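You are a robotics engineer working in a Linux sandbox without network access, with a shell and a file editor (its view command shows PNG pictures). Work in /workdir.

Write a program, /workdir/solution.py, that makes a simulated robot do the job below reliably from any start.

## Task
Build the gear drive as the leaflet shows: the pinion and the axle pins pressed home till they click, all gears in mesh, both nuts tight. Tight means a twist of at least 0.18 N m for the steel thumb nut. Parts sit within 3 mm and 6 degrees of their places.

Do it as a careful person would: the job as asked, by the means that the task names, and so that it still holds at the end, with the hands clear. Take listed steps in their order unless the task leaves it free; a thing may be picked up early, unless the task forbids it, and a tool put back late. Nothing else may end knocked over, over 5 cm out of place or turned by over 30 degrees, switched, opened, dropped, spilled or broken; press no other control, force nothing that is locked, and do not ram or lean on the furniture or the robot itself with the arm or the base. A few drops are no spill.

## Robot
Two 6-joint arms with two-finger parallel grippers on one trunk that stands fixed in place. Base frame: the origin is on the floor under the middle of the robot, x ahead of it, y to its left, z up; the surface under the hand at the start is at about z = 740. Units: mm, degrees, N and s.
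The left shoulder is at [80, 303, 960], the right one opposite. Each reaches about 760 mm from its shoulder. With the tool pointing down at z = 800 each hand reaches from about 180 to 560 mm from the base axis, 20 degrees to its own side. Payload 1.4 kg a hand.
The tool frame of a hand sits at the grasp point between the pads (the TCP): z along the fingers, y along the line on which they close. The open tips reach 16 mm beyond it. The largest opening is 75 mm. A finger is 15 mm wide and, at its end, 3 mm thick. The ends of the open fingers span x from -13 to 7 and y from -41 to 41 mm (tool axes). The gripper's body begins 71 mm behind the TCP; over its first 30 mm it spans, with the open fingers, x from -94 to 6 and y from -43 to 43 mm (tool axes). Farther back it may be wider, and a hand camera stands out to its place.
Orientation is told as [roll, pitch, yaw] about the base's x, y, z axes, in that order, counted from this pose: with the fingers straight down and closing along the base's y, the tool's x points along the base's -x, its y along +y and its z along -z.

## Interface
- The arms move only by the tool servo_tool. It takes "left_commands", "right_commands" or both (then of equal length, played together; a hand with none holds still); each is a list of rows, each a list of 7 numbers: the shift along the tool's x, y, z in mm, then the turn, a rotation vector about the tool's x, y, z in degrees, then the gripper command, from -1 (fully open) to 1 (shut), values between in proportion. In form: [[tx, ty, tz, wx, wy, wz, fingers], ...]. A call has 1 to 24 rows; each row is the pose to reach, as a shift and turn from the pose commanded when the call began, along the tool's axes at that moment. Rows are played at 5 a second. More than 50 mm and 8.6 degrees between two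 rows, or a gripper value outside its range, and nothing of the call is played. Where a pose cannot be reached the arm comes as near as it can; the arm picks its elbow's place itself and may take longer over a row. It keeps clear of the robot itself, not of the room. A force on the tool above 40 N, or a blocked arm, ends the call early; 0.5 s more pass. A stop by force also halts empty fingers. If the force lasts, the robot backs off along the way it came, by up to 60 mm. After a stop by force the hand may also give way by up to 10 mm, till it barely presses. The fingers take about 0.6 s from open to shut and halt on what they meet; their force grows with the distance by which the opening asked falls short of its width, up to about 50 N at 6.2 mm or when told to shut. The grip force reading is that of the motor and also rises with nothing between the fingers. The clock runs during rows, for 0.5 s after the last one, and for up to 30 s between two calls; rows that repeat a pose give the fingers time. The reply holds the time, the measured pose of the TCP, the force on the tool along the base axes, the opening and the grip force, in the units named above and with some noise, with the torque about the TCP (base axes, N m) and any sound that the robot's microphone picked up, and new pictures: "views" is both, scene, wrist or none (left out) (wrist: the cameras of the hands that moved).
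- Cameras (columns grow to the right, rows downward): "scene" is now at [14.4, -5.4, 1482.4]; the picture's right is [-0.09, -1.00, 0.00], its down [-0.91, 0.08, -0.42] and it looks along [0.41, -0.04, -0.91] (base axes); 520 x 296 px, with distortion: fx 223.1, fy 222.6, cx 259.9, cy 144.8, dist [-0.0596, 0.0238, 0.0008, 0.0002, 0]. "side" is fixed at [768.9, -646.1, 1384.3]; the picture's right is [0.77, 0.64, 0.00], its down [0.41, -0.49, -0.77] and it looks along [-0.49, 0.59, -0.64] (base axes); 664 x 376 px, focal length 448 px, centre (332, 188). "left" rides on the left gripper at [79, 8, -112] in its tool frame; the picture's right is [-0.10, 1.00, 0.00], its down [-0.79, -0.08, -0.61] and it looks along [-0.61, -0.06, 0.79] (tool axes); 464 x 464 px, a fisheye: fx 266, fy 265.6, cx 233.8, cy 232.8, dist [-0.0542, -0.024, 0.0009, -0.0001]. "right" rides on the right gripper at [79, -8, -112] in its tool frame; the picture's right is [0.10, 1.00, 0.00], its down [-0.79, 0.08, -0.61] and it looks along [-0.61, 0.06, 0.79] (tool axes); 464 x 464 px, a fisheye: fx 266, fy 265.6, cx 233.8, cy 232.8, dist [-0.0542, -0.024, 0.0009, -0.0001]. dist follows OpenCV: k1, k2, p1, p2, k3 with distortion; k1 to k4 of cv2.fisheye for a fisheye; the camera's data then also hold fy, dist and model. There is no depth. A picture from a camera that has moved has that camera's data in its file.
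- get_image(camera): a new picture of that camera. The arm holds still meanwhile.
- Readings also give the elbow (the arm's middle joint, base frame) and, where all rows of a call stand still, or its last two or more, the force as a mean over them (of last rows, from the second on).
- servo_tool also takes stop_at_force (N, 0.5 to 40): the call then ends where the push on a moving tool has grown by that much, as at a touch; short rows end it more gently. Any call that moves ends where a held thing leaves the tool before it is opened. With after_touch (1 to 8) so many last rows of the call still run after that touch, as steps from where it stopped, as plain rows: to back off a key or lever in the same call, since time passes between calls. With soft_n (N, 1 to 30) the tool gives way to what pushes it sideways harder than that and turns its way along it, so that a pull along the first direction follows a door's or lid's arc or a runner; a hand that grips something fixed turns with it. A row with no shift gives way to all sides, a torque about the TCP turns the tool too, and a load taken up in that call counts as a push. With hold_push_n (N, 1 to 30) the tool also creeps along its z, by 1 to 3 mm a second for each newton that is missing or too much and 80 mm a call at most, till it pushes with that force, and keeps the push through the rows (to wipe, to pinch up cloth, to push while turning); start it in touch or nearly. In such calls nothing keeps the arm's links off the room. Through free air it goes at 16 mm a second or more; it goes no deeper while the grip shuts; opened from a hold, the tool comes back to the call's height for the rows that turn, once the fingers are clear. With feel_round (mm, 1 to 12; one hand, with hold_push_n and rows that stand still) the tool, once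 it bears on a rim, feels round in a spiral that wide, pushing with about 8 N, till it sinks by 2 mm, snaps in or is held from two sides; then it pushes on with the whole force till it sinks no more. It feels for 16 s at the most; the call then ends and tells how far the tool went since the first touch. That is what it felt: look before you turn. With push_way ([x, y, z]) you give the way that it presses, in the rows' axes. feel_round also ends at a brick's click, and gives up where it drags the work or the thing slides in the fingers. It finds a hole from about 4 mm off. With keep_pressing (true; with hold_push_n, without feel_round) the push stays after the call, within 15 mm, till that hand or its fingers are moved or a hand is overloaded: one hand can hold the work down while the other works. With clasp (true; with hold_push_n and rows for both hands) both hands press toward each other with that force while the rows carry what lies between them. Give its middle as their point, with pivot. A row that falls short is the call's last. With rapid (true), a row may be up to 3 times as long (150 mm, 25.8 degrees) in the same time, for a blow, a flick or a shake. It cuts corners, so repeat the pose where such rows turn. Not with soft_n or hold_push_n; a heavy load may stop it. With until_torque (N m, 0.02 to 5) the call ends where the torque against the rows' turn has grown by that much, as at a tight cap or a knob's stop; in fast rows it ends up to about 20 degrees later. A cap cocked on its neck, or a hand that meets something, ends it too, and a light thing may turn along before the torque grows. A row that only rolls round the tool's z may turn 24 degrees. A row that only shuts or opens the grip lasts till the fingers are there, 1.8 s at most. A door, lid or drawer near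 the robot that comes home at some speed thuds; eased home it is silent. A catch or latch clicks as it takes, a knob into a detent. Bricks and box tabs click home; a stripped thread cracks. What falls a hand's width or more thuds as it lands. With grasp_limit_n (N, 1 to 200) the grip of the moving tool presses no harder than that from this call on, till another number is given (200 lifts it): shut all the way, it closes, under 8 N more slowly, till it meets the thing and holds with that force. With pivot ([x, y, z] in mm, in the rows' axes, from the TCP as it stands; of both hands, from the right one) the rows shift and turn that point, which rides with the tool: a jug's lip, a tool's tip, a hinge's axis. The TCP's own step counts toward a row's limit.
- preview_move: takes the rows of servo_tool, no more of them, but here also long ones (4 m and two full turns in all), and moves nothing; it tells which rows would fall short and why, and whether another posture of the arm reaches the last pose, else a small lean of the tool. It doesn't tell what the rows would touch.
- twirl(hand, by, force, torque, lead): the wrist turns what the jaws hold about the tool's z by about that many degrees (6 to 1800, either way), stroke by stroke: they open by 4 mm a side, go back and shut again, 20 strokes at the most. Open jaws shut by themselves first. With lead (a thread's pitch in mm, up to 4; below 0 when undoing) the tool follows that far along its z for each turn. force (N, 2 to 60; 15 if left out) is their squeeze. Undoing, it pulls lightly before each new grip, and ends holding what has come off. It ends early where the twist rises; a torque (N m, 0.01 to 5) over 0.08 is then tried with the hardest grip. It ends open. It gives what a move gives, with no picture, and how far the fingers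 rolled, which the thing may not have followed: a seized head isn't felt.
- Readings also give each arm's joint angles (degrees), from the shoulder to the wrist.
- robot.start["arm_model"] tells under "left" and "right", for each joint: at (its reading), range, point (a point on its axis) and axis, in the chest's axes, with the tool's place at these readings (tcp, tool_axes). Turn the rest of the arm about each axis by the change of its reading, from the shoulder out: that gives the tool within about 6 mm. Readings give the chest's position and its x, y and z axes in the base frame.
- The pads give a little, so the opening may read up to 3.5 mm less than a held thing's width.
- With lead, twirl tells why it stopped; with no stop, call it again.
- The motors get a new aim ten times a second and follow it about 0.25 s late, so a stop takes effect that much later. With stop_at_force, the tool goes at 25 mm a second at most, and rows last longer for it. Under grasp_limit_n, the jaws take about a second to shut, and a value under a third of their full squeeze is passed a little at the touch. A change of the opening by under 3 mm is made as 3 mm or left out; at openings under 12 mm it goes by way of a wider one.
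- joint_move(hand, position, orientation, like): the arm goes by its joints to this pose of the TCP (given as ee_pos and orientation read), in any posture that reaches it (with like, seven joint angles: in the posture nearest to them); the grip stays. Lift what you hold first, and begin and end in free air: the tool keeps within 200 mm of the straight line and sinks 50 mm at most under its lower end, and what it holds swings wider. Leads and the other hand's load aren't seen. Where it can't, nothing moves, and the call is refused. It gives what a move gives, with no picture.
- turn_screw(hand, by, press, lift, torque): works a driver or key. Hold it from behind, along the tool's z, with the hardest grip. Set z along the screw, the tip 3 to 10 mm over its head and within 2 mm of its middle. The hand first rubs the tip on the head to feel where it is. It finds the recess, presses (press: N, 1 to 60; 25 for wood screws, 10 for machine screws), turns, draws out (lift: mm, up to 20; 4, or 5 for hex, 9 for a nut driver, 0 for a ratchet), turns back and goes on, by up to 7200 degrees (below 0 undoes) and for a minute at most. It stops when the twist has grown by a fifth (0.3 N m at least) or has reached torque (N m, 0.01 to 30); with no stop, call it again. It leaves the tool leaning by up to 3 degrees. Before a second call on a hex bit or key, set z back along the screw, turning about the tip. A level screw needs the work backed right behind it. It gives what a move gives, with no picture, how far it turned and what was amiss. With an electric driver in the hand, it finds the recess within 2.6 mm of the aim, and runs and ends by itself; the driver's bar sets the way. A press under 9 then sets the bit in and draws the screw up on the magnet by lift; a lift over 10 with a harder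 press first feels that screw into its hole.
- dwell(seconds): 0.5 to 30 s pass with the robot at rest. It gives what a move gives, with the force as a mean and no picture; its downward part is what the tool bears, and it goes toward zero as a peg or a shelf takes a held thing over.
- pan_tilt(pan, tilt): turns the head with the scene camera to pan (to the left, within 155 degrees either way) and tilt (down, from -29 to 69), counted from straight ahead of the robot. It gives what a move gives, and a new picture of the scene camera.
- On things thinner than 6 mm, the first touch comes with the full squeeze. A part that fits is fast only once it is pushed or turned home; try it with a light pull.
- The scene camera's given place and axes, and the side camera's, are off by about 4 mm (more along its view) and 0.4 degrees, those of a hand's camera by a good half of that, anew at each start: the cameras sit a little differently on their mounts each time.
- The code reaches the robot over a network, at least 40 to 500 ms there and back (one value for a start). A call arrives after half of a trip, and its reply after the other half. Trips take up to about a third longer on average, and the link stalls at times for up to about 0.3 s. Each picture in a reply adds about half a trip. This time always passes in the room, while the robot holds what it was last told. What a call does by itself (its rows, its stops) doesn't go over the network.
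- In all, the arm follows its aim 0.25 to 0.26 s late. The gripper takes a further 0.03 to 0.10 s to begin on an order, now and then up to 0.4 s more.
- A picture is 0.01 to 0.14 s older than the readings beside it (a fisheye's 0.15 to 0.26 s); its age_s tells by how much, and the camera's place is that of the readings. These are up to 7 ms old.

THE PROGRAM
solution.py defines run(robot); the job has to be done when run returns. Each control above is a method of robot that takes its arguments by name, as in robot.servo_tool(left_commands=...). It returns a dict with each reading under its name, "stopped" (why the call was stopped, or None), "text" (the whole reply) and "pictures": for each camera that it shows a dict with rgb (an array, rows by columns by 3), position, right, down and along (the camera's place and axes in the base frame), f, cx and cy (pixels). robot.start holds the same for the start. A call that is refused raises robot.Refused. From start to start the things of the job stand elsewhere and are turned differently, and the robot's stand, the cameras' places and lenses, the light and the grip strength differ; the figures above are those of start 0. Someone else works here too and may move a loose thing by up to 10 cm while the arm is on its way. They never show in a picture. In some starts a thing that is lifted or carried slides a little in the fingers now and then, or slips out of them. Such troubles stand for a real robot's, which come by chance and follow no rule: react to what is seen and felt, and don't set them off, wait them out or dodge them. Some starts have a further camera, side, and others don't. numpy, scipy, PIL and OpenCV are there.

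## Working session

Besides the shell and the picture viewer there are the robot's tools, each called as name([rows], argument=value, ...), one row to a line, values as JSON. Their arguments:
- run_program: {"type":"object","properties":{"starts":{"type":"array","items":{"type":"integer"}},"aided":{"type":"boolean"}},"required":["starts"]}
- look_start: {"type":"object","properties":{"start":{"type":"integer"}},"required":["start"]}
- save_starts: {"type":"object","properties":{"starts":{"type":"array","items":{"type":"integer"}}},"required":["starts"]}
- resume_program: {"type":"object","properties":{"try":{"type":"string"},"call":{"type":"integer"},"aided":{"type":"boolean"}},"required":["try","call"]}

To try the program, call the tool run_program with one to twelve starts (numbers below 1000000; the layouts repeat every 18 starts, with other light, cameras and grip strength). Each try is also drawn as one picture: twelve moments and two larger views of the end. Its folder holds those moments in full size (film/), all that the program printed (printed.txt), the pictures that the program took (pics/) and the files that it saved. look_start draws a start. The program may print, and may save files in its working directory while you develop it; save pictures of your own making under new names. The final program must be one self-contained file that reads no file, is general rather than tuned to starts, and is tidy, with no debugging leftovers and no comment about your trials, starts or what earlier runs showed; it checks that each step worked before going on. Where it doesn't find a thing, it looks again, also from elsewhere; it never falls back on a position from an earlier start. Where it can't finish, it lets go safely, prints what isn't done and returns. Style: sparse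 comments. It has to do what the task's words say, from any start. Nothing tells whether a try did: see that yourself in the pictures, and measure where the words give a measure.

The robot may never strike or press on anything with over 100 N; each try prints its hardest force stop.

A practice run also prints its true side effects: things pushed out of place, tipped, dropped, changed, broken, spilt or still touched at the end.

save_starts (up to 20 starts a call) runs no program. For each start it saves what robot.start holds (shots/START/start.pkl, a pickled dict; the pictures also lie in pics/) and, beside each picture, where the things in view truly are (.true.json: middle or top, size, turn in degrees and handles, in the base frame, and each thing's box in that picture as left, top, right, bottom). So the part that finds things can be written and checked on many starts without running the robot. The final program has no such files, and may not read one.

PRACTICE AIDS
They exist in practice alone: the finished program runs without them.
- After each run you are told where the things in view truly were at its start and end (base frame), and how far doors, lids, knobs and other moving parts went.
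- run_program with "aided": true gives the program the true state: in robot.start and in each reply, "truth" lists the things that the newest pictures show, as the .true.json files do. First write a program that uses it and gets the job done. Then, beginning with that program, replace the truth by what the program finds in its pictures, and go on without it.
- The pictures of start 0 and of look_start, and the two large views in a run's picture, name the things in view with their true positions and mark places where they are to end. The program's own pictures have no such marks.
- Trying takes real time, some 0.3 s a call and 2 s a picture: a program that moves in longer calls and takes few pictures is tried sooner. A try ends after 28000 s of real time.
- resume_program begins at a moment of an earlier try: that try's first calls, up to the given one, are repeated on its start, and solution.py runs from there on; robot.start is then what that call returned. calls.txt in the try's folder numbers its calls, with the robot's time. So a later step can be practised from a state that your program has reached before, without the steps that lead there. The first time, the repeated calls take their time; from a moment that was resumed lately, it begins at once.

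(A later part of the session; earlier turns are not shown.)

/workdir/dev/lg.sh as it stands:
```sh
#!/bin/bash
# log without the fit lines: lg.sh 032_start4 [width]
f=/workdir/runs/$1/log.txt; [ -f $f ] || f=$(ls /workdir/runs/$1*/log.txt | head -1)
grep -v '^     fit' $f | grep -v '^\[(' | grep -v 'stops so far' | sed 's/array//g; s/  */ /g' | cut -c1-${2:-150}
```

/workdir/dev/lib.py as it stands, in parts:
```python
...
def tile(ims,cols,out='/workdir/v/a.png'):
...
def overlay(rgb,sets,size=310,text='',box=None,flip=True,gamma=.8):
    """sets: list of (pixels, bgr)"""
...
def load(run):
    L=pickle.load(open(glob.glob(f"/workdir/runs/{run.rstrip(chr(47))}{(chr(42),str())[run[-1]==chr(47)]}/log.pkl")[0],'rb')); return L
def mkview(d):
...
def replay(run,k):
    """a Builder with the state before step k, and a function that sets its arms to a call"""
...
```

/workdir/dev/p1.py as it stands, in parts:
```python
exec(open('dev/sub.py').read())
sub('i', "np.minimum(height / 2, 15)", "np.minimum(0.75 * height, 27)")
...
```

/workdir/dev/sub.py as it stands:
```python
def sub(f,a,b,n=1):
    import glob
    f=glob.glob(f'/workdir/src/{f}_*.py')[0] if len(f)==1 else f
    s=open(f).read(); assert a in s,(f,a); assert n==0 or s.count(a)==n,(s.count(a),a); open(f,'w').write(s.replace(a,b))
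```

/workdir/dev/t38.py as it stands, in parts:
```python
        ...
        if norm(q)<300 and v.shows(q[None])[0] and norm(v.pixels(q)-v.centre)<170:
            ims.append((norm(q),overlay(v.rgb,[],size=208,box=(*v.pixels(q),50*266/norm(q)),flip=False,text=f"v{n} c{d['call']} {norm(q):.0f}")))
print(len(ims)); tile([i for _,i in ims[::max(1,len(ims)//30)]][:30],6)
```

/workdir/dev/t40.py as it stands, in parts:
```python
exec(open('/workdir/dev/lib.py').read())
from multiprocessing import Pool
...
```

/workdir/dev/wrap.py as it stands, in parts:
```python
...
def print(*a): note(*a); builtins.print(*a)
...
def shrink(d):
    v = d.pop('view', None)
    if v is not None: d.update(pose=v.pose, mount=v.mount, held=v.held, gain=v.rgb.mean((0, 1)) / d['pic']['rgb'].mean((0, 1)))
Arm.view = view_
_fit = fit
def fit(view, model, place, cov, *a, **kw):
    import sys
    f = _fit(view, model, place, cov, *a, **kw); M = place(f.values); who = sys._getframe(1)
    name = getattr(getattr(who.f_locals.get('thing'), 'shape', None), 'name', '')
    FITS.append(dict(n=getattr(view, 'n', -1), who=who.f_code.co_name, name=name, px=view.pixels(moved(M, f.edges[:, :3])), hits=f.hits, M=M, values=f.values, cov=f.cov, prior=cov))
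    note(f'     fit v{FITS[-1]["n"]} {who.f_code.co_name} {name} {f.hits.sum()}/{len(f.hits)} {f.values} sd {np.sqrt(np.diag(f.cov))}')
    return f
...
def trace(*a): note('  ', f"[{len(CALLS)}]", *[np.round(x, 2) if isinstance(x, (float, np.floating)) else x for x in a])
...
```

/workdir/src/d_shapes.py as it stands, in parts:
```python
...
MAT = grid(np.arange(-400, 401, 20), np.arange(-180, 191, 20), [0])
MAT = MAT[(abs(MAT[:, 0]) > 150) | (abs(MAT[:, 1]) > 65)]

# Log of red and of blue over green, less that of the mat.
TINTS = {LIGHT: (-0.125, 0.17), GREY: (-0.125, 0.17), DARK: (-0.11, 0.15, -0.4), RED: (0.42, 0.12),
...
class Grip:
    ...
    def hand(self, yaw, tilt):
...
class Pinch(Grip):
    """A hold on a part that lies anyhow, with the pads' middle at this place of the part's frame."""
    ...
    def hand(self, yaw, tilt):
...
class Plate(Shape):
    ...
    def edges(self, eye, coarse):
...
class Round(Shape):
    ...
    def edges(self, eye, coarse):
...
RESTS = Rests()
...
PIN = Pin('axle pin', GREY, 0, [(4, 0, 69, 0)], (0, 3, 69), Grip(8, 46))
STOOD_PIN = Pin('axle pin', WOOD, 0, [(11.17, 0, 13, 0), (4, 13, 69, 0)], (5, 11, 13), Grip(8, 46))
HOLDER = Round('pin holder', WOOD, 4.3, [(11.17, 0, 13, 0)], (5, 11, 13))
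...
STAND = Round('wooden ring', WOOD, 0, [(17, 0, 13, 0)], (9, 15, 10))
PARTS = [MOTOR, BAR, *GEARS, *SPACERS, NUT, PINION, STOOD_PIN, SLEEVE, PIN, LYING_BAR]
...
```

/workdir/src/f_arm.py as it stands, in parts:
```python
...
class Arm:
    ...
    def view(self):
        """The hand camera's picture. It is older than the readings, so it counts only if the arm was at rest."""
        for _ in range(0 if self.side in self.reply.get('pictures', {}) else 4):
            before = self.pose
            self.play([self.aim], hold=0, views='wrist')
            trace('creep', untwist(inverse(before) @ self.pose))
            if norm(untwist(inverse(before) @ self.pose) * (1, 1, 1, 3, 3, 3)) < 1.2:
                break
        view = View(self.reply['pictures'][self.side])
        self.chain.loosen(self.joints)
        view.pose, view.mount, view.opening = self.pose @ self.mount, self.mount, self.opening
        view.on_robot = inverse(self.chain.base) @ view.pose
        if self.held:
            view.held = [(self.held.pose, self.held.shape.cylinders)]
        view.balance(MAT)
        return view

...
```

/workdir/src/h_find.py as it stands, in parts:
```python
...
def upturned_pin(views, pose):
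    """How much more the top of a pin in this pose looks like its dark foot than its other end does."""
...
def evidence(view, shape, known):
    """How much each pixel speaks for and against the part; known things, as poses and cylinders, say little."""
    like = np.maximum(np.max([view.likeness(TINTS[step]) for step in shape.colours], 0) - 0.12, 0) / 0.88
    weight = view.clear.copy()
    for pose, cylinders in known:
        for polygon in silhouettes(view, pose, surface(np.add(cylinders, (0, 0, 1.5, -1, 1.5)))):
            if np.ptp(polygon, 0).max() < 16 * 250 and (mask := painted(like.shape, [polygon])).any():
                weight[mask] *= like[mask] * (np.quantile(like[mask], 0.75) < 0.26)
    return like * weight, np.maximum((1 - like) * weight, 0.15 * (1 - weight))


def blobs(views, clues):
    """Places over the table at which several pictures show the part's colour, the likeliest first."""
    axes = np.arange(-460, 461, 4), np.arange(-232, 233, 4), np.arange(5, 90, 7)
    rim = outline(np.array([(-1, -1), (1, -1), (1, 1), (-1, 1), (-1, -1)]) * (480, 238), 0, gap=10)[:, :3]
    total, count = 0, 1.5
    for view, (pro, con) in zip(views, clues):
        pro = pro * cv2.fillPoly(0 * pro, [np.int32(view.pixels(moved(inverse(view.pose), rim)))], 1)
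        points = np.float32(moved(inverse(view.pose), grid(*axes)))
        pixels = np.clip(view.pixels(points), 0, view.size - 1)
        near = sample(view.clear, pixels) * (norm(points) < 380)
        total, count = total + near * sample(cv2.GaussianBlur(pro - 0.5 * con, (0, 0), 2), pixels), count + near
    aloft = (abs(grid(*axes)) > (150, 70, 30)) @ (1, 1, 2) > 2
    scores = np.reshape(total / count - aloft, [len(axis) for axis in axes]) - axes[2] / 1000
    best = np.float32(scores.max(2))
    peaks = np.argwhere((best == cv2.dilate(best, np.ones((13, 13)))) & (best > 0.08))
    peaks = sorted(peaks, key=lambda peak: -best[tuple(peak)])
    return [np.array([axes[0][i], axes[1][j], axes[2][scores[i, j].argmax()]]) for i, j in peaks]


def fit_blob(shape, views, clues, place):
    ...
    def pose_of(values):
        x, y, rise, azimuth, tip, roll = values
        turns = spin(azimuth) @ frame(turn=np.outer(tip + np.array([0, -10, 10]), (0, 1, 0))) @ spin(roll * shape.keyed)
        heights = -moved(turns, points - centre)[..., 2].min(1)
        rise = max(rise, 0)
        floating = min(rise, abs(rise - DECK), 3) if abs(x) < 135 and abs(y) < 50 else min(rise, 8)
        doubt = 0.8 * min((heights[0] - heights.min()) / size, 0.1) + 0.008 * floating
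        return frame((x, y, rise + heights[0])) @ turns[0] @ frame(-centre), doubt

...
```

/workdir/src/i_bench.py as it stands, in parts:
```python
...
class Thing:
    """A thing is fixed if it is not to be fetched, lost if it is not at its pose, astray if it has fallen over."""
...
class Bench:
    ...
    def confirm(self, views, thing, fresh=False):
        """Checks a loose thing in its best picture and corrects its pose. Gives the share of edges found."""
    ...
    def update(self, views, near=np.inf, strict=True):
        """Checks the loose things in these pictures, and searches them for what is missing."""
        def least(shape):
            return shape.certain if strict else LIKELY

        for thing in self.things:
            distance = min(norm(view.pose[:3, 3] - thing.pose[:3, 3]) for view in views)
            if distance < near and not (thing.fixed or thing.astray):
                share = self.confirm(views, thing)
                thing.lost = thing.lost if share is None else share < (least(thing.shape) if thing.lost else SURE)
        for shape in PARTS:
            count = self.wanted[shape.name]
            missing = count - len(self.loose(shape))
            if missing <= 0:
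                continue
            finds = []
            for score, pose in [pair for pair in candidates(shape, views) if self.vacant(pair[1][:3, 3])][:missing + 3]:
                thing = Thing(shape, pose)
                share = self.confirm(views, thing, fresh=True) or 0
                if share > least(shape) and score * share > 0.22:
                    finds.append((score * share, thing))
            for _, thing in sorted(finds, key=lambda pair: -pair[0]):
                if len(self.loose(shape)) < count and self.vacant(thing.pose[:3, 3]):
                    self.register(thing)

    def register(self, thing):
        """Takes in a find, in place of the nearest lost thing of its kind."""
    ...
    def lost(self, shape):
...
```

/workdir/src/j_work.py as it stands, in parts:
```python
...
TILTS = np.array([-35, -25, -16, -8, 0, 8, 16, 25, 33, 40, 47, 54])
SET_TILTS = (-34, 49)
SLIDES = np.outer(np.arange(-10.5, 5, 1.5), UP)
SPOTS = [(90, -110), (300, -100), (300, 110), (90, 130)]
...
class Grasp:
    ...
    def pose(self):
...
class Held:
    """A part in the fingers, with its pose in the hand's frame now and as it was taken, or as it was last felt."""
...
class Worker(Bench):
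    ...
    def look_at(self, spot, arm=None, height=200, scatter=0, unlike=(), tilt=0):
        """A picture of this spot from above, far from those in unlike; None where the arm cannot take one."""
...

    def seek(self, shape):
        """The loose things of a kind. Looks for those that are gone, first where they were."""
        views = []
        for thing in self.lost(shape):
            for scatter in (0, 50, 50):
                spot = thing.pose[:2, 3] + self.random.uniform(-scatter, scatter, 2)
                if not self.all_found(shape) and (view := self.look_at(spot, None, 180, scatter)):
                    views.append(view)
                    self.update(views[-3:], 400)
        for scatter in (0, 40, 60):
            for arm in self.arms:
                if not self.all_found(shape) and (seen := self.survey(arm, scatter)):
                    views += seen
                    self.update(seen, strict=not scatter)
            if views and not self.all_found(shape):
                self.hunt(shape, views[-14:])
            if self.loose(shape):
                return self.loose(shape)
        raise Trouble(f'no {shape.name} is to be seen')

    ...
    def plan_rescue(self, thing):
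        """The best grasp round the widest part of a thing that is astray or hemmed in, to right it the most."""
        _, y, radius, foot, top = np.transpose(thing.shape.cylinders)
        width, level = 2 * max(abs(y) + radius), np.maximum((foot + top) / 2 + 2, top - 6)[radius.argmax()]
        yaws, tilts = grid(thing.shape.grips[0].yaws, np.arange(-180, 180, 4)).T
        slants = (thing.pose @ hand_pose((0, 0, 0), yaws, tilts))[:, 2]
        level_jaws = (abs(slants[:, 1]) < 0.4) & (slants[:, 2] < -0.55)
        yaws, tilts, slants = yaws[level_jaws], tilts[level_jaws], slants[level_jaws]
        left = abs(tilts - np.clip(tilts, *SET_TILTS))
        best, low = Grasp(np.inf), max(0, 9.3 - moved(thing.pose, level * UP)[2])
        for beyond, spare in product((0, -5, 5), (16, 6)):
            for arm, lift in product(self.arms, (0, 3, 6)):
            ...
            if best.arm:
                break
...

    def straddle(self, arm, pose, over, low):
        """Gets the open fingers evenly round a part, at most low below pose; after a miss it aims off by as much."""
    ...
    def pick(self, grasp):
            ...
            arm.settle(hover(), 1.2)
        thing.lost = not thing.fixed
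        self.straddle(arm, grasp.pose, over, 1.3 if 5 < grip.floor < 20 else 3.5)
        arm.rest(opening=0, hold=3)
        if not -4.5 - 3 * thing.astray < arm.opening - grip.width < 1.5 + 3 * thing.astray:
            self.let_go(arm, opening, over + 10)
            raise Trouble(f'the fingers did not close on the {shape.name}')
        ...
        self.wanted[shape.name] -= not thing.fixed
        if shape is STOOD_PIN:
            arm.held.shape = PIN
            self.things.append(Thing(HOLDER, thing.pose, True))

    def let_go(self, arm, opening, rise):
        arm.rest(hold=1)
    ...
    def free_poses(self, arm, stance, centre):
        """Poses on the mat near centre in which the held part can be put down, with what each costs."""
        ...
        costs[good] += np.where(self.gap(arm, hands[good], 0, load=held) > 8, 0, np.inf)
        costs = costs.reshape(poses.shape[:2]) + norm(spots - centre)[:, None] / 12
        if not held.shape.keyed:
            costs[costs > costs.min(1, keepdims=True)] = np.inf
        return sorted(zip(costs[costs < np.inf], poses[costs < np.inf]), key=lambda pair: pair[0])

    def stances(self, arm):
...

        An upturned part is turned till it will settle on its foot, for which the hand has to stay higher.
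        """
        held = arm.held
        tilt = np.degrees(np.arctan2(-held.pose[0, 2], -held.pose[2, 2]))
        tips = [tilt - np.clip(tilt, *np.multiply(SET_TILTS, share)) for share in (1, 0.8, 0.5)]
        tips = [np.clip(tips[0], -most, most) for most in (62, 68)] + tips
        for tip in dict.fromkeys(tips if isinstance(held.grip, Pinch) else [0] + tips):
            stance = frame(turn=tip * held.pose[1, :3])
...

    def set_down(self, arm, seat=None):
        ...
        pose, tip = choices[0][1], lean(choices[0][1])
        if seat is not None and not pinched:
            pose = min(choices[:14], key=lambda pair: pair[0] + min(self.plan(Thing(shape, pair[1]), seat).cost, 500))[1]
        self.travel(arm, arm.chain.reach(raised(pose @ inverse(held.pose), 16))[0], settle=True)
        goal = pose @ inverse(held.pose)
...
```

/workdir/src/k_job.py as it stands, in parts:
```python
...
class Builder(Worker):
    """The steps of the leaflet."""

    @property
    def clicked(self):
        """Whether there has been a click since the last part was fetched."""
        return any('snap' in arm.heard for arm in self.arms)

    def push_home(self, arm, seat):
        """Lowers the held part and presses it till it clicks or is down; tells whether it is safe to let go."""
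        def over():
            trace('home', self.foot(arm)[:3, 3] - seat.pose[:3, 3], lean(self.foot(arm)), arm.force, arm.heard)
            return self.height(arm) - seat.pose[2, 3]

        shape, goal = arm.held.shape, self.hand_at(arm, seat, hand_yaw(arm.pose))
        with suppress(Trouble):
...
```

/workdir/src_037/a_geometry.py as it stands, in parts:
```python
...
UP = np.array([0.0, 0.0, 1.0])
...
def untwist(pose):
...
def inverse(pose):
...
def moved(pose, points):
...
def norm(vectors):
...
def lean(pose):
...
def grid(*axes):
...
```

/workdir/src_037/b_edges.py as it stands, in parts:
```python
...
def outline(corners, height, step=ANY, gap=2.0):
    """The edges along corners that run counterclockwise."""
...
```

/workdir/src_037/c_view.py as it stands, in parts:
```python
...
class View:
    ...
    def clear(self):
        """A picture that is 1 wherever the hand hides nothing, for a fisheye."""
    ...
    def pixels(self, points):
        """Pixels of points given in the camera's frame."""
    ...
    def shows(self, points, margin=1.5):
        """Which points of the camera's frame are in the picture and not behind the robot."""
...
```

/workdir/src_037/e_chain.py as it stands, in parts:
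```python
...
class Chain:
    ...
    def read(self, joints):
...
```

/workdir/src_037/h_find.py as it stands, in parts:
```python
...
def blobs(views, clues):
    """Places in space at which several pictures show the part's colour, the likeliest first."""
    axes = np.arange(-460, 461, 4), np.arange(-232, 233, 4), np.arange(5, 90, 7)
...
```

```bash
cd /workdir && for s in 1 6; do echo == $s; dev/lg.sh 039_start$s 140 | grep -v creep | awk '/practice drop/,0' | head -40; done; for s in 39 26; do echo == $s; dev/lg.sh 039_start$s 140 | grep -v creep | awk '/practice drop/,0' | head -22; done
```

```text
== 1
 [154] TROUBLE the right arm was stopped: practice drop
 [183] blob 0.5 [196.31 44.75 4.91]
 [193] stray 0.56 (([195.39, 44.6 , 4.81]), ([-0.87, 0.49, -0.01]))
 [193] blob 0 [-113.62 0.66 23.96]
 [193] plan False 248.91 right 345.0 92.0
 [201] grip 0 [ 0.12 -0.18 0.17] [0.18 0.78 0.34]
 [205] TROUBLE the fingers did not close on the axle pin
 [234] blob 0.5 [206.02 64.19 9.77]
 [244] stray 0.52 (([207.41, 67. , 4.68]), ([-0.88, 0.48, -0.01]))
 [244] blob 0 [-114.03 -0.12 91.73]
 [244] plan False 284.54 right 345.0 96.0
 [254] grip 0 [ 0.76 0.04 -0.2 ] [-0.07 0.14 0.67]
 [258] TROUBLE the fingers did not close on the axle pin
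 [287] blob 0.53 [209.15 67.98 4.28]
 [296] stray 0.5 (([208.07, 68.04, 4. ]), ([-0.86, 0.52, 0. ]))
 [296] blob 0 [-113.05 0.03 91.37]
 [296] plan False 299.07 right 180.0 112.0
 [304] grip 0 [ 0.91 -0.56 -0.75] [ 0.1 -0.5 0.61]
 [309] set down 62.0 [ 0. -165. 3.53] 50.13
 [347] blob 0.55 [ -3.88 -165.75 7.22]
 [358] stray 0.46 (([ -1.07, -165.28, 3.99]), ([-1. , 0. , 0.06]))
 [358] blob 0.4 [111.46 22.44 64.63]
 [369] stray 0.46 (([ -1.07, -165.28, 3.99]), ([-1. , 0. , 0.06]))
 [369] blob 0.26 [-105.1 4.51 69.09]
 [369] plan False 49.22 left 180.0 -36.0
 [379] grip 0 [-0.57 1.3 0.28] [-0.04 0.37 0.87]
 [384] set down 1.73 [ 0. -165. 0.12] 34.0
 [420] blob 0.43 [-289.86 -24.48 66.12]
 [431] stray 0.3 False
 [431] blob 0.18 [ 2.95 -170.98 3.99]
 [445] stray 0.3 False
 [445] blob 0 [-114.53 -0.59 92.24]
 [445] plan True 30.43 right 15 -16
 [454] grip 0 [ 0.78 -0.86 -0.53] [-0.2 -0.31 0.63]
 [471] insert 0 [-0.24 0.54] -2.73 0.3 [ 0.12 -1.69 3.02]
 [473] heard: snap
 [473] home [1.28 1.97 2.05] 1.28 [-0.27 -0.51 12.77] snap
 [477] inspect [-0.09 -0.2 0.06] 0.0 0.85
STEP axle pin 2 1284.2 477
 [504] blob 0.23 [ 2.74 -170.27 4. ]
== 6
 [150] TROUBLE the right arm was stopped: practice drop
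 [179] blob 0.51 [307.29 -7.24 8.87]
 [188] stray 0.39 (([306.23, -1.4 , 19.41]), ([ 0.07, 0.97, -0.22]))
 [188] blob 0.17 [-335.31 188.61 6.69]
 [188] plan False 182.34 right 180.0 88.0
 [195] grip 0 [0.8 1.26 0.07] [ 0.06 -0.53 0.46]
 [200] set down 38.64 [ -35. -165. 2.5] 49.0
 [234] blob 0.58 [ -41.86 -169.41 4. ]
 [246] stray 0.45 (([ -40.11, -169.6 , 4. ]), ([-0.87, -0.48, 0.04]))
 [246] blob 0.19 [-333.68 184.53 10. ]
 [246] plan False 401.87 left 195.0 -108.0
 [253] grip 0 [0.72 0.08 0.77] [0.06 0.11 1.31]
 [258] heard: thud
 [258] stopped in row 5 (left hand): the held thing left the tool; the commanded pose is now the measured one
 [259] TROUBLE the left arm was stopped: stopped in row 5 (left hand): the held thing left the tool; the commanded pose is now the measured 
 [286] blob 0.62 [-188.72 -23.31 4.53]
 [298] stray 0.52 (([-188.86, -22.28, 4. ]), ([ 0.62, -0.78, 0.02]))
 [298] blob 0.18 [-332.7 189.17 5.5 ]
 [298] plan False 54.22 right 0.0 -36.0
 [308] grip 0 [-1.88 0.23 -0.09] [ 1.39 -0.43 1.03]
 [309] stopped in row 4 (right hand): the held thing left the tool; the commanded pose is now the measured one
 [310] TROUBLE the right arm was stopped: stopped in row 4 (right hand): the held thing left the tool; the commanded pose is now the measure
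 [338] blob 0.63 [-199.37 -28.12 4.04]
 [350] stray 0.53 (([-198.41, -29.47, 4. ]), ([ 0.62, -0.78, 0.02]))
 [350] blob 0.08 [-266.7 158.22 0.03]
 [350] plan False 105.34 left 0.0 64.0
 [357] grip 0 [ 0.84 -0.39 0.03] [-0.04 0.12 0.69]
 [362] set down 14.9 [ 0. -165. 1.03] 49.0
 [399] blob 0.62 [ 3.72 -165.77 5.09]
 [409] stray 0.4 (([ 3.46, -167.27, 4.82]), ([ 0.86, -0.51, -0.01]))
 [409] blob 0.16 [-334.32 185.04 9.63]
 [409] plan False 320.0 right 345.0 -92.0
 [416] grip 0 [1.25 0.09 0.29] [0.18 0.46 0.81]
 [420] TROUBLE the fingers did not close on the axle pin
 [451] blob 0.59 [ -4.16 -181.67 4. ]
 [461] stray 0.43 (([ -6.04, -181.75, 4. ]), ([ 0.85, -0.52, 0. ]))
 [461] blob 0 [-114.12 1.24 91.22]
 [461] plan False 488.44 right 165.0 -108.0
 [467] right hand out of reach, approached as far as the arm can: row 4 (row 4: the arm would meet the robot's body; short by 3.0 mm and 0.0
 [468] TROUBLE the right arm was stopped: right hand out of reach, approached as far as the arm can
== 39
 [236] TROUBLE the right arm was stopped: practice drop
 [265] blob 0.24 [-335.44 193.55 4. ]
 [277] stray 0.3 False
 [277] blob 0 [-115.08 -0.42 93.21]
 [277] plan True 5.15 right 30 0
 [286] grip 0 [-1.25 0.25 -0.43] [-0.35 -0.3 0.75]
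 [298] insert 0 [-0.05 -0.29] -6.78 0.18 [ 1.05 -1.37 1.84]
 [300] heard: snap
 [300] home [-0.83 -0.1 -0.4 ] 0.31 [ 0.4 -1.03 11.52] snap
 [304] inspect [-0.1 0.26 -0.24] -0.0 0.72
STEP axle pin 2 814.1 304
 [304] plan True 9.19 right 150 0
 [311] grip 0 [-1.15 0.43 -1.15] [ 0.24 -0.15 1.26]
 [326] insert 0 [0.31 0.02] -3.65 0.21 [-0.36 -0.04 3.12]
 [328] heard: snap
 [328] home [ 0.83 0.44 -0.44] 0.32 [-0.02 0.25 12.82] snap
 [332] inspect [-0.01 -0.08 -0.16] 0.0 0.69
STEP axle pin 3 879.4 332
 [332] plan True 18.77 right 45 0
 [340] grip 0 [ 0.27 -2.27 -1.93] [-0.39 0.33 0.68]
 [355] insert 0 [-0.41 0. ] -3.97 0.43 [-0.6 -0.28 4.24]
 [357] heard: snap
== 26
 [223] TROUBLE the right arm was stopped: practice drop
 [252] blob 0 [-114. -1.63 92.51]
 [252] plan True 70.25 right 150 33
 [259] grip 0 [ 0.5 -1.03 -0.31] [-0.36 0.19 1.17]
 [271] insert 0 [ 0.24 -0.13] -3.46 0.08 [-2.57 2.63 0.19]
 [273] heard: snap
 [273] home [-1.73 1.23 -0.21] 0.34 [ 0.02 -1.1 12.65] snap
 [277] inspect [-0.11 -0.07 0.15] -0.0 0.68
STEP axle pin 3 719.2 277
 [279] plan True 87.73 left 45 40
 [289] grip 0 [1.35 1.35 1.61] [-0.29 -0.22 0.26]
 [306] insert 0 [2.03 7.61] 2.07 1.96 [-0.74 -3.3 6.64]
 [313] insert 1 [-0.12 0.31] 1.47 0.29 [-0.98 -4.97 9.88]
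 [317] insert 2 [3.37 8.14] 1.86 1.62 [-0.55 -2.94 7.91]
 [321] insert 3 [-0.14 -1.95] 0.3 0.39 [-1.04 -5.17 9.84]
 [326] insert 4 [-0.57 0.08] 0.9 0.2 [-0.51 -4.96 10.01]
 [331] insert 5 [-0.02 10.5 ] 1.53 1.86 [-0.29 -2.78 7.09]
 [336] insert 6 [-0.19 -1.33] -6.55 0.2 [ 0.13 -1.54 3.64]
 [338] heard: snap
 [338] home [-0.31 1. 2.96] 0.64 [-0.39 -3.96 17.26] snap
 [342] inspect [ 0.02 0.03 -0.1 ] 0.0 0.7
```

```bash
cd /workdir && for d in runs/039_*; do echo $d $(stat -c %y $d/solution.py | cut -c12-19) $(stat -c %y $d/state0.pkl | cut -c12-19) $(stat -c %y $d/log.txt | cut -c12-19) $(stat -c %y $d/calls.txt | cut -c12-19) $(ls $d/pics | wc -l) $(ls -la $d/log.pkl 2>/dev/null | awk '{print $5}'); done; free -m; df -h /workdir | tail -1; tail -3 runs/039_start11/log.txt | cut -c1-200; cat runs/039_start11/printed.txt | tail; uptime
```

```text
runs/039_start1 10:37:19 10:39:13 11:45:25 00:00:00 1342 451834374
runs/039_start11 10:37:18 10:39:07 11:04:05 00:00:00 694
runs/039_start26 10:37:19 10:39:14 10:48:39 00:00:00 194 61982198
runs/039_start35 10:37:33 10:39:19 11:24:17 00:00:00 872 292512629
runs/039_start39 10:37:18 10:39:10 10:48:57 00:00:00 238 76365432
runs/039_start6 10:37:34 10:39:19 12:01:20 00:00:00 1718 583225629
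               total        used        free      shared  buff/cache   available
Mem:            3984         298        3761          13          97        3686
Swap:              0           0           0
/dev/vda        252G   14G   68G  17% /
     fit v340 refine  10/93 [-0.32 -2.29  0.07  0.   -0.   -0.  ] sd [1.38 1.01 0.68 0.2  0.2  3.  ]
     fit v340 refine  36/94 [-1.03  0.35 -0.08  0.01 -0.    0.  ] sd [1.2  0.53 0.65 0.2  0.2  3.  ]
     fit v340 refine  26/93 [-0.45 -0.06 -0.06  0.   -0.    0.  ] sd [1.77 1.44 0.61 0.2  0.2  3.  ]
 21:22:44 up 1 day,  4:39,  0 users,  load average: 0.00, 0.00, 0.00
```

```bash
cd /workdir && python3 - <<'EOF'
import re,glob,numpy as np
C=[]
for f in glob.glob('runs/039_*/log.txt'):
    for l in open(f):
        m=re.match(r'\s+\[(\d+)\] creep \[(.*)\]',l)
        if m: C.append(np.array(m[2].split(),float))
C=np.array(C); n=np.linalg.norm(C*(1,1,1,3,3,3),axis=1); print(len(n),np.percentile(n,[10,25,50,75,90,99]),(n>1.2).mean(),(n>2).mean(),(n>4).mean())
EOF
```

```text
2499 [0.         0.10049876 0.13453624 0.21083139 0.39711459 0.98606885] 0.006802721088435374 0.003601440576230492 0.00040016006402561027
```

```bash
cd /workdir && cat > dev/t42.py <<'EOF'
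exec(open('/workdir/dev/lib.py').read())
L=load('039_start1/'); c=np.array([20,-200,4.]); ims=[]
print([(d['call']) for d in L['views'] if 375<d['call']<395])
b,at,_=replay('039_start1/',3); known=[(t.pose,t.shape.cylinders) for t in [b.plate]+b.things if not t.lost]+[(np.eye(4),Plate.fittings)]
for n,d in enumerate(L['views']):
    if 379<d['call']<=560:
        v=mkview(d); q=moved(inverse(v.pose),c)
        if norm(q)<380 and v.shows(q[None])[0] and norm(v.pixels(q)-v.centre)<200:
            v.on_robot=inverse(b.arms[0].chain.base)@v.pose
            box=(*v.pixels(q),75*266/norm(q)); pro,con=evidence(v,PIN,known)
            ims.append([overlay(v.rgb,[],size=208,box=box,flip=False,text=f"v{n} c{d['call']} {norm(q):.0f}"),overlay(np.dstack([pro*255,pro*255,con*100]),[],size=208,box=box,flip=False)])
print(len(ims)); tile(sum(ims[::max(1,len(ims)//12)][:12],[]),6)
EOF
python3 dev/t42.py; dev/lg.sh 039_start6 120 | grep -v "creep\|blob\|stray 0.3 F" | awk '/practice drop/,0' | sed -n 26,60p
```

```text
[378, 381, 390]
25
 [461] plan False 488.44 right 165.0 -108.0
 [467] right hand out of reach, approached as far as the arm can: row 4 (row 4: the arm would meet the robot's body; sho
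 [468] TROUBLE the right arm was stopped: right hand out of reach, approached as far as the arm can
 [510] stray 0.33 (([ -4.67, -182.1 , 4.12]), ([ 0.86, -0.52, -0. ]))
 [523] stray 0.33 (([ -4.67, -182.1 , 4.12]), ([ 0.86, -0.52, -0. ]))
 [523] plan False 532.25 right 345.0 -108.0
 [532] right hand out of reach, approached as far as the arm can: row 5 (row 5: the arm would meet the robot's body; sho
 [533] TROUBLE the right arm was stopped: right hand out of reach, approached as far as the arm can
 [574] stray 0.43 (([ -4.81, -181.54, 4. ]), ([ 0.84, -0.54, 0.01]))
 [574] plan False 582.65 right 165.0 -108.0
 [581] right hand out of reach, approached as far as the arm can: row 3 (row 3: the arm would meet the robot's body; sho
 [582] TROUBLE the right arm was stopped: right hand out of reach, approached as far as the arm can
 [623] stray 0.43 (([ -5.73, -180.99, 4.54]), ([ 0.84, -0.54, -0.01]))
 [623] plan False 639.48 right 345.0 -112.0
 [629] right hand out of reach, approached as far as the arm can: row 7 (row 7: the arm would meet the robot's body; sho
 [630] TROUBLE the right arm was stopped: right hand out of reach, approached as far as the arm can
 [676] stray 0.42 (([ -3.31, -181.76, 4.37]), ([ 0.84, -0.55, -0.01]))
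 [676] plan False 713.73 right 345.0 -112.0
 [683] right hand out of reach, approached as far as the arm can: row 5 (row 5: the arm would meet the robot's body; sho
 [684] TROUBLE the right arm was stopped: right hand out of reach, approached as far as the arm can
 [727] stray 0.34 (([ -3.5 , -181.76, 4. ]), ([ 0.84, -0.55, 0.01]))
 [740] stray 0.34 (([ -3.5 , -181.76, 4. ]), ([ 0.84, -0.55, 0.01]))
 [740] plan False 759.5 right 345.0 -112.0
 [749] right hand out of reach, approached as far as the arm can: row 5 (row 5: the arm would meet the robot's body; sho
 [750] TROUBLE the right arm was stopped: right hand out of reach, approached as far as the arm can
 [798] stray 0.42 (([ -5.25, -181.12, 4. ]), ([ 0.84, -0.55, 0.01]))
 [798] plan False 782.5 right 165.0 -112.0
 [808] grip 0 [-0.05 -2.28 -1.79] [0.11 0.36 0.53]
 [809] heard: thud, thud
 [812] TROUBLE the fingers did not close on the axle pin
 [844] plan True 12.16 right 105 0
 [851] grip 0 [ 0.19 -0.28 -0.24] [ 0.1 -0.45 0.95]
 [864] insert 0 [-0.3 -0.22] -4.92 0.2 [0.02 0.02 2.29]
 [866] heard: snap
 [866] home [ 0.09 -0.32 1.14] 0.3 [ 1.41 -0.53 12.17] snap
```

View /workdir/v/a.png

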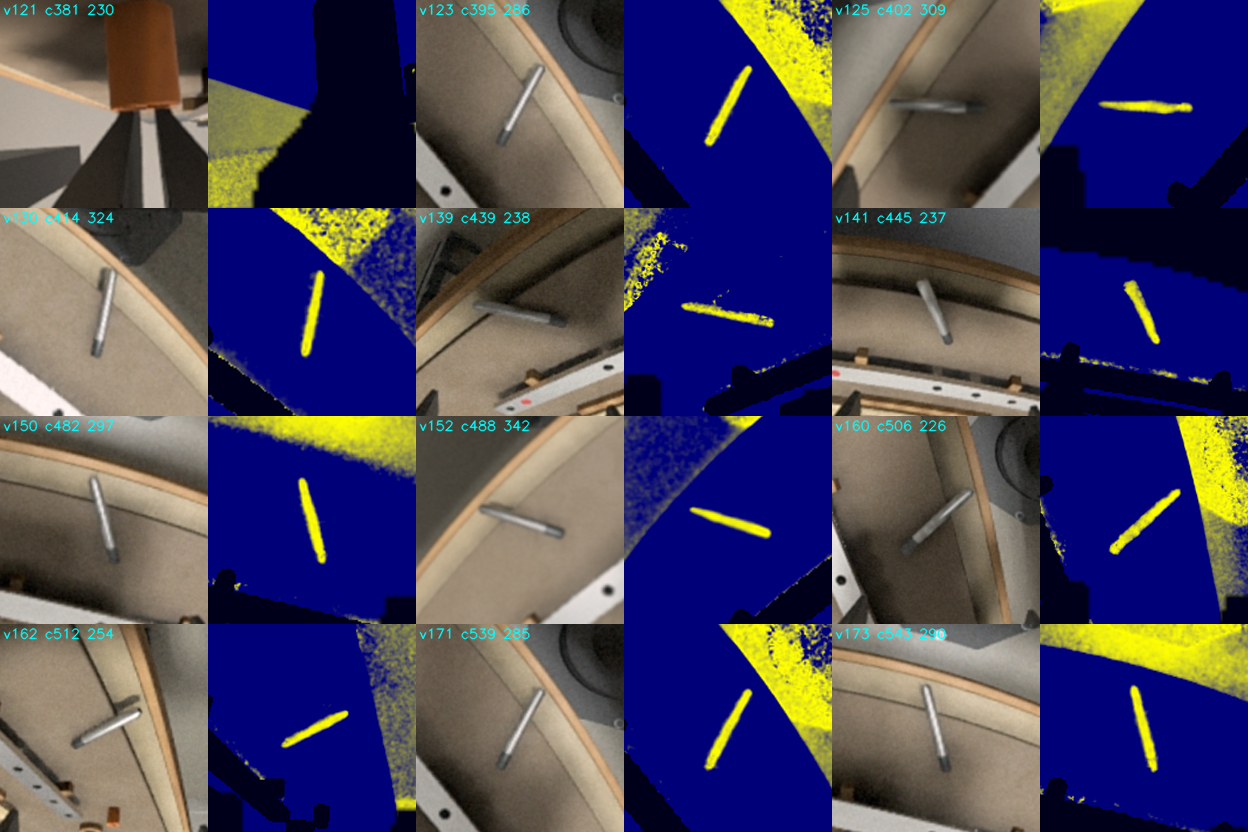

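```bash
cd /workdir && cat > dev/t43.py <<'EOF'
exec(open('/workdir/dev/lib.py').read())
for run,k in (('039_start35/',4),('039_start11/',4),('039_start6/',2),('039_start26/',2)):
    D=pickle.load(open(f'/workdir/runs/{run}state{k}.pkl','rb')); s=int(run.split('start')[1][:-1])
    st=pickle.load(open(f'/workdir/shots/{s%18}/start.pkl','rb')); b=Builder(type('R',(),dict(start=st))); S=PARTS+[HOLDER,STAND,RESTS]
    b.things=[Thing(S[n],*r) for n,*r in D['things']]
    for a,d in zip(b.arms,D['arms']): a.chain.__dict__.update(d.pop('chain')); a.__dict__.update(d)
    print(run,[(type(t.shape).__name__,t.shape is PIN,t.pose[:2,3].round().tolist(),t.lost) for t in b.things if t.shape.name=='axle pin' and not t.fixed])
    for a in b.arms:
        out=[]
        for tilt in (-55,-50,-45,-40,-34,54,60):
            g=Pinch(8,0,16,middle=53*UP); h=inverse(g.hand(0,tilt)); a.held=Held(PIN,g,h,h)
            c=[(x,p) for x,p in b.free_poses(a,np.eye(4),np.array([200*(1 if a.side=='right' else -1),-60,0])) if p[1,3]>-150]
            out.append(f'{tilt}: {len(c)} '+(f'{c[0][0]:.0f} {c[0][1][:2,3]}' if c else ''))
        print('  ',a.side,' | '.join(out))
EOF
python3 dev/t43.py
```

```text
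039_start35/ [('Pin', True, [-289.0, 195.0], False)]
   left -55: 25 8 [-175.  -33.] | -50: 27 5 [-210.  -66.] | -45: 29 4 [-210.  -66.] | -40: 39 3 [-210.  -66.] | -34: 56 3 [-210.  -66.] | 54: 48 5 [-175.  -33.] | 60: 35 6 [-175.  -66.]
   right -55: 47 4 [210. -66.] | -50: 54 4 [210. -66.] | -45: 60 3 [210. -66.] | -40: 107 3 [210. -66.] | -34: 122 3 [210. -66.] | 54: 43 5 [175. -33.] | 60: 25 7 [210. -33.]
039_start11/ [('Pin', False, [250.0, 0.0], np.False_)]
   left -55: 7 9 [-175.  -33.] | -50: 20 8 [-210.  -66.] | -45: 23 5 [-210.  -66.] | -40: 24 4 [-210.  -66.] | -34: 26 4 [-210.  -66.] | 54: 61 3 [-210.  -66.] | 60: 46 3 [-210.  -66.]
   right -55: 28 8 [210. -66.] | -50: 33 7 [210. -99.] | -45: 38 6 [245. -66.] | -40: 42 5 [210. -66.] | -34: 46 4 [210. -66.] | 54: 66 3 [210. -66.] | 60: 50 3 [210. -66.]
039_start6/ [('Pin', False, [250.0, 0.0], np.False_), ('Pin', False, [300.0, -0.0], False), ('Pin', False, [200.0, -0.0], np.False_)]
   left -55: 23 5 [-175.  -33.] | -50: 32 5 [-210.  -33.] | -45: 38 5 [-210.  -33.] | -40: 44 5 [-210.  -33.] | -34: 58 5 [-210.  -33.] | 54: 41 7 [-210.  -33.] | 60: 33 7 [-175.  -33.]
   right -55: 28 6 [210. -99.] | -50: 32 6 [210. -99.] | -45: 35 7 [245. -66.] | -40: 46 6 [210. -99.] | -34: 50 6 [210. -99.] | 54: 30 7 [245. -66.] | 60: 25 7 [210. -33.]
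039_start26/ [('Pin', False, [200.0, 0.0], np.False_), ('Pin', False, [250.0, 0.0], np.False_), ('Pin', False, [300.0, 0.0], np.False_)]
   left -55: 25 8 [-210.  -33.] | -50: 30 4 [-210.  -66.] | -45: 34 3 [-210.  -66.] | -40: 35 4 [-210.  -66.] | -34: 36 4 [-210.  -66.] | 54: 74 3 [-210.  -66.] | 60: 49 3 [-210.  -66.]
   right -55: 31 9 [245. -66.] | -50: 30 9 [245. -66.] | -45: 33 6 [210. -66.] | -40: 36 5 [210. -66.] | -34: 39 6 [210. -66.] | 54: 47 3 [210. -66.] | 60: 42 3 [210. -66.]
```

```bash
cd /workdir && cat > dev/t44.py <<'EOF'
exec(open('/workdir/dev/lib.py').read())
b,at,L=replay('039_start35/',4); b.things=[t for t in b.things if not(t.shape is PIN and not t.fixed)]
H=[t for t in b.things if t.shape is HOLDER]; R={k:[] for k in range(len(H))}; ims=[]
for n,d in enumerate(L['views']):
    if d['call']>318 and n%2==0:
        v=mkview(d); v.on_robot=inverse(b.arms[0].chain.base)@v.pose
        for k,h in enumerate(H):
            out=[]
            for sh in (PIN,STOOD_PIN):
                keep=b.things; b.things=[t for t in keep if t is not h or sh is PIN]
                t=Thing(sh,h.pose.copy()); out.append(b.confirm([v],t,True)); b.things=keep
            if None not in out: R[k].append((norm(v.pose[:3,3]-h.pose[:3,3]),*out))
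for k,h in enumerate(H):
    r=np.array(R[k]); print(h.pose[:2,3],len(r)); print(np.percentile(r,[0,10,50,90,100],axis=0).T)
EOF
python3 dev/t44.py; grep -n "fit v" runs/039_start11/log.txt | awk -F: '$1>0' | head -0; dev/lg.sh 039_start11 200 | grep -n "plan True 70.55" ; awk '/plan True 70.55/,/TROUBLE/' runs/039_start11/log.txt | cut -c1-120 | head -20
```

```text
[200.21   0.11] 49
[[259.27 306.44 347.08 475.13 476.35]
 [  0.35   0.45   0.63   0.84   0.84]
 [  0.58   0.65   0.88   0.96   1.  ]]
[299.89  -0.16] 32
[[238.54 291.63 360.15 398.42 454.73]
 [  0.     0.06   0.22   0.54   0.69]
 [  0.4    0.61   0.67   0.86   0.87]]
[250.29  -0.26] 38
[[241.33 292.4  361.02 381.27 460.37]
 [  0.04   0.08   0.16   0.5    0.58]
 [  0.44   0.58   0.65   0.77   0.82]]
214: [449] plan True 70.55 right 150 33
   [449] plan True 70.55 right 150 33
   [453] creep [-0.17 -0.02 -0.   -0.    0.    0.  ]
     fit v155 sight_plate  242/292 [ 0.25 -0.2  -0.04  0.04  0.06  0.03] sd [0.46 0.32 0.51 0.05 0.08 0.09]
     fit v155 refine  17/93 [-0.32 -0.75  0.01  0.01 -0.    0.  ] sd [1.15 0.66 0.66 0.2  0.2  3.  ]
     fit v155 refine  20/93 [ 0.06 -0.45 -0.01  0.01 -0.    0.  ] sd [1.11 0.63 0.66 0.2  0.2  3.  ]
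     fit v155 refine  19/93 [ 0.06 -0.49 -0.01  0.    0.    0.  ] sd [1.1  0.62 0.66 0.2  0.2  3.  ]
     fit v155 refine  20/93 [ 0.14 -0.42 -0.02  0.01 -0.    0.  ] sd [1.12 0.66 0.66 0.2  0.2  3.  ]
     fit v155 refine  14/93 [-1.08 -0.92  0.05  0.01 -0.01 -0.  ] sd [1.13 0.71 0.66 0.2  0.2  3.  ]
     fit v155 refine  25/93 [-0.85 -1.99 -0.    0.01 -0.    0.  ] sd [1.   0.65 0.66 0.2  0.2  3.  ]
     fit v155 refine  48/120 [-0.27  2.47  0.06 -0.    0.    0.  ] sd [1.89 0.57 0.59 0.2  0.2  3.  ]
     fit v155 refine  26/120 [ 0.86  1.87 -0.15 -0.    0.    0.  ] sd [1.31 0.64 0.59 0.2  0.2  3.  ]
     fit v155 refine  16/120 [ 1.38 -0.17 -0.17  0.    0.   -0.  ] sd [1.85 2.17 0.63 0.2  0.2  3.  ]
     fit v155 refine  15/100 [-0.22  2.19  0.05  0.   -0.   -0.  ] sd [1.32 0.46 0.67 0.2  0.2  3.  ]
     fit v155 refine  36/93 [-0.25  1.42  0.04 -0.01 -0.    0.  ] sd [1.35 0.41 0.63 0.2  0.2  3.  ]
     fit v155 refine  26/93 [-0.17  0.43  0.02 -0.    0.    0.  ] sd [1.43 0.62 0.63 0.2  0.2  3.  ]
     fit v155 refine  23/94 [ 0.39 -0.51  0.01  0.    0.01 -0.  ] sd [1.12 0.61 0.65 0.2  0.2  3.  ]
     fit v155 refine  31/93 [ 0.18 -0.08 -0.02  0.   -0.   -0.  ] sd [0.94 1.96 0.58 0.2  0.2  3.  ]
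   [453] TROUBLE the axle pin is not where it was
```

```bash
cd /workdir && cat > /tmp/e7.py <<'EOF'
exec(open('dev/sub.py').read())
# evidence only on the table
sub('h', '''    rim = outline(np.array([(-1, -1), (1, -1), (1, 1), (-1, 1), (-1, -1)]) * (480, 238), 0, gap=10)[:, :3]
''', '')
sub('h', '''        pro = pro * cv2.fillPoly(0 * pro, [np.int32(view.pixels(moved(inverse(view.pose), rim)))], 1)
''', '')
sub('h', '''    weight = view.clear.copy()
''', '''    weight = view.clear * cv2.fillPoly(0 * like, [np.int32(view.pixels(moved(inverse(view.pose), TABLE)))], 1)
''')
sub('h', "How much each pixel speaks for and against the part; known things, as poses and cylinders, say little.",
    "How much each pixel of the table speaks for and against the part; known poses and cylinders say little.")
sub('h', "Places over the table at which", "Places in space at which")
sub('d', '''MAT = MAT[(abs(MAT[:, 0]) > 150) | (abs(MAT[:, 1]) > 65)]
''', '''MAT = MAT[(abs(MAT[:, 0]) > 150) | (abs(MAT[:, 1]) > 65)]
TABLE = outline(np.array([(-1, -1), (1, -1), (1, 1), (-1, 1), (-1, -1)]) * (480, 231), 0, gap=10)[:, :3]
''')
sub('h', "tip + np.array([0, -10, 10])", "tip + np.array([0, -1.5, 1.5, -4, 4, -10, 10])")
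# slender parts
sub('d', '''    @property
    def colours(self):
''', '''    @property
    def slender(self):
        return self.height > 50

    @property
    def set_tilts(self):
        """The hand's tilts at which it can stand the thing on the mat."""
        return (-54, 58) if self.slender else (-34, 49)

    @property
    def colours(self):
''')
sub('j', "SET_TILTS = (-34, 49)\n", "")
sub('j', '''        _, y, radius, foot, top = np.transpose(thing.shape.cylinders)
        width, level = 2 * max(abs(y) + radius), np.maximum((foot + top) / 2 + 2, top - 6)[radius.argmax()]
        yaws, tilts = grid(thing.shape.grips[0].yaws, np.arange(-180, 180, 4)).T
''', '''        shape = thing.shape
        _, y, radius, foot, top = np.transpose(shape.cylinders)
        width = 2 * max(abs(y) + radius)
        level = np.maximum((foot + top) / 2 + 2, top - (14 if shape.slender else 6))[radius.argmax()]
        yaws, tilts = grid(shape.grips[0].yaws, np.arange(-180, 180, 4)).T
''')
sub('j', '''        left = abs(tilts - np.clip(tilts, *SET_TILTS))
''', '''        left = abs(tilts - np.clip(tilts, *shape.set_tilts))
        left = 45 * (left > 0) if shape.slender else left
''')
sub('j', '''        An upturned part is turned till it will settle on its foot, for which the hand has to stay higher.
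''', '''        An upturned part is turned till it will settle on its foot, for which the hand has to stay higher.
        A slender one is laid down instead.
''')
sub('j', '''        tips = [tilt - np.clip(tilt, *np.multiply(SET_TILTS, share)) for share in (1, 0.8, 0.5)]
        tips = [np.clip(tips[0], -most, most) for most in (62, 68)] + tips
''', '''        tips = [tilt - np.clip(tilt, *np.multiply(held.shape.set_tilts, share)) for share in (1, 0.8, 0.5)]
        if held.shape.slender:
            tips = [0] * (abs(tips[0]) < 3) + [90 * np.sign(tilt)] + tips
        else:
            tips = [np.clip(tips[0], -most, most) for most in (62, 68)] + tips
''')
sub('j', '''        costs = costs.reshape(poses.shape[:2]) + norm(spots - centre)[:, None] / 12
        if not held.shape.keyed:
''', '''        costs = costs.reshape(poses.shape[:2]) + (norm(spots - centre) / 12 + 60 * (abs(spots[:, 1]) > 150))[:, None]
        if lean(stance) > 80:
            costs += 40 * (1 + poses[..., 1, 2])
        elif not held.shape.keyed:
''')
sub('j', '''        if seat is not None and not pinched:
            pose = min(choices[:14], key=lambda pair: pair[0] + min(self.plan(Thing(shape, pair[1]), seat).cost, 500))[1]
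''', '''        if tip > 80 or seat is not None and not pinched:
            plan = self.plan_rescue if tip > 80 else partial(self.plan, seat=seat)
            pose = min(choices[:14], key=lambda pair: pair[0] + min(plan(Thing(shape, pair[1], astray=tip > 80)).cost, 500))[1]
''')
# holders
sub('j', '''    def seek(self, shape):
        """The loose things of a kind. Looks for those that are gone, first where they were."""
        views = []
''', '''    def check_holders(self):
        """A pin that slips as it is lifted drops back into its holder, where it takes several pictures to tell."""
        holders, views = [thing for thing in self.things if thing.shape is HOLDER], []
        for _ in range(4):
            views += filter(None, [self.look_at(holders[-1].pose[:2, 3], None, 150, 20, views)])
        for holder in holders:
            shares = [self.confirm([view], Thing(PIN, holder.pose)) for view in views]
            trace('holder', holder.pose[:2, 3], shares)
            if self.lost(PIN) and np.median([0.4] + [share for share in shares if share is not None]) > 0.42:
                self.things.remove(holder)
                self.register(Thing(STOOD_PIN, holder.pose))

    def seek(self, shape):
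        """The loose things of a kind. Looks for those that are gone, first where they were."""
        if shape is PIN and any(thing.shape is PIN for thing in self.lost(PIN)):
            self.check_holders()
        views = []
''')
sub('j', '''        thing.lost = not thing.fixed
        self.straddle(''', '''        thing.lost = not thing.fixed
        if shape is STOOD_PIN:
            thing.shape = PIN
            self.things.append(Thing(HOLDER, thing.pose, True))
        self.straddle(''')
sub('j', '''        if shape is STOOD_PIN:
            arm.held.shape = PIN
            self.things.append(Thing(HOLDER, thing.pose, True))

''', '''        arm.held.shape = thing.shape

''')
sub('i', '''                if share > least(shape) and score * share > 0.22:
''', '''                footless = shape is PIN and abs(upturned_pin(views, thing.pose)) < 0.2
                if share > least(shape) and score * share > 0.22 and not footless:
''')
# dev wrapper: pictures to disk
sub('dev/wrap.py', "    if v is not None: d.update(", "    if v is None: return\n    d.update(")
sub('dev/wrap.py', "Arm.view = view_\n", "    _bin.write(np.ascontiguousarray(d['pic']['rgb'], np.uint8).tobytes()); _bin.flush(); d['pic'] = dict(d['pic'], rgb=None)\n_bin = open('views.bin', 'wb')\nArm.view = view_\n")
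sub('dev/wrap.py', "px=view.pixels(moved(M, f.edges[:, :3])),", "px=np.float16(view.pixels(moved(M, f.edges[:, :3]))),")
sub('dev/lib.py', """    L=pickle.load(open(glob.glob(f"/workdir/runs/{run.rstrip(chr(47))}{(chr(42),str())[run[-1]==chr(47)]}/log.pkl")[0],'rb')); return L""",
"""    f=glob.glob(f"/workdir/runs/{run.rstrip(chr(47))}{(chr(42),str())[run[-1]==chr(47)]}/log.pkl")[0]; L=pickle.load(open(f,'rb'))
    if L['views'] and L['views'][0]['pic']['rgb'] is None:
        M=np.memmap(f.replace('log.pkl','views.bin'),np.uint8,'r').reshape(-1,464,464,3)
        for d,m in zip(L['views'],M): d['pic']['rgb']=m
    return L""")
sub('f', "            trace('creep', untwist(inverse(before) @ self.pose))\n", "")
EOF
python3 /tmp/e7.py; grep -n "SET_TILTS" src/*.py dev/x*.py; sed -n '/^def shrink/,/^Arm.view/p' dev/wrap.py; rm -f runs/0[0-2]*/log.pkl runs/03[0-3]*/log.pkl; python3 dev/t40.py 035_start20 035_start22 035_start24 035_start25 037_start35 2>&1 | cut -c1-130
```

```text
def shrink(d):
    v = d.pop('view', None)
    if v is None: return
    d.update(pose=v.pose, mount=v.mount, held=v.held, gain=v.rgb.mean((0, 1)) / d['pic']['rgb'].mean((0, 1)))
    _bin.write(np.ascontiguousarray(d['pic']['rgb'], np.uint8).tobytes()); _bin.flush(); d['pic'] = dict(d['pic'], rgb=None)
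_bin = open('views.bin', 'wb')
Arm.view = view_
035_start20/ 428 orange gear [-66. 130.  23.] was 0.78 | 0.84 lean 138 [-67. 129.  23.]
035_start20/ 554 sleeve [  7. 117.   8.] was 0.65 | 0.70 lean 90 [-1. 63.  8.]
035_start20/ 604 sleeve [ -39. -170.    8.] was 0.51 | 0.71 lean 90 [ -67. -222.    8.]
035_start20/ 645 sleeve [-159.  -31.   10.] was 0.57 | 0.53 lean 91 [-210.   -0.    8.]
035_start22/ 263 orange spacer [-79.  36.  12.] was 0.52 | 0.67 lean 0 [-79.  37.  12.]
035_start22/ 271 orange spacer [194.  -8.   7.] was 0.52 | 0.29 lean 91 [190.   0.   7.]
035_start24/ 227 orange spacer [-163.  126.    7.] was 0.75 | 0.84 lean 90 [-183.  126.    7.]
035_start24/ 649 thumb nut [ 172. -162.   13.] was 0.42 | 0.44 lean 84 [ 172. -162.   13.]
035_start24/ 656 thumb nut [  -7. -230.   14.] was 0.42 | 0.00 
035_start24/ 656 thumb nut [-217.  221.   30.] was 0.42 | -0.01 lean 0 [-217.  217.    2.]
035_start25/ 212 orange spacer [-92. 126.   7.] was 0.66 | 0.73 lean 90 [-101.  144.    7.]
035_start25/ 249 orange spacer [ -28. -160.    4.] was 0.72 | 0.76 lean 90 [ -12. -154.    7.]
037_start35/ 278 axle pin [277.  61.   6.] was 0.33 | 0.30 lean 76 [278.  64.   4.]
037_start35/ 333 axle pin [278.  63.   4.] was 0.33 | 0.33 lean 100 [252.   3.  16.]
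037_start35/ 338 axle pin [-266.  189.    4.] was 0.33 | 0.15 lean 90 [-328.  195.    5.]
037_start35/ 345 axle pin [-167.  111.    0.] was 0.33 | 0.17 lean 4 [-166.  116.    0.]
037_start35/ 382 axle pin [-315.  195.    4.] was 0.33 | 0.08 lean 4 [-337.  188.    0.]
037_start35/ 391 axle pin [-383.  185.   10.] was 0.33 | 0.16 lean 91 [-323.  187.    5.]
037_start35/ 396 axle pin [210. 247.   4.] was 0.33 | 0.00 lean 1 [238. 219.   0.]
037_start35/ 463 axle pin [250.   2.  10.] was 0.33 | 0.38 lean 100 [249.  -3.  18.]
037_start35/ 505 axle pin [-115.   -1.   28.] was 0.33 | 0.44 lean 3 [-113.    1.   32.]
```

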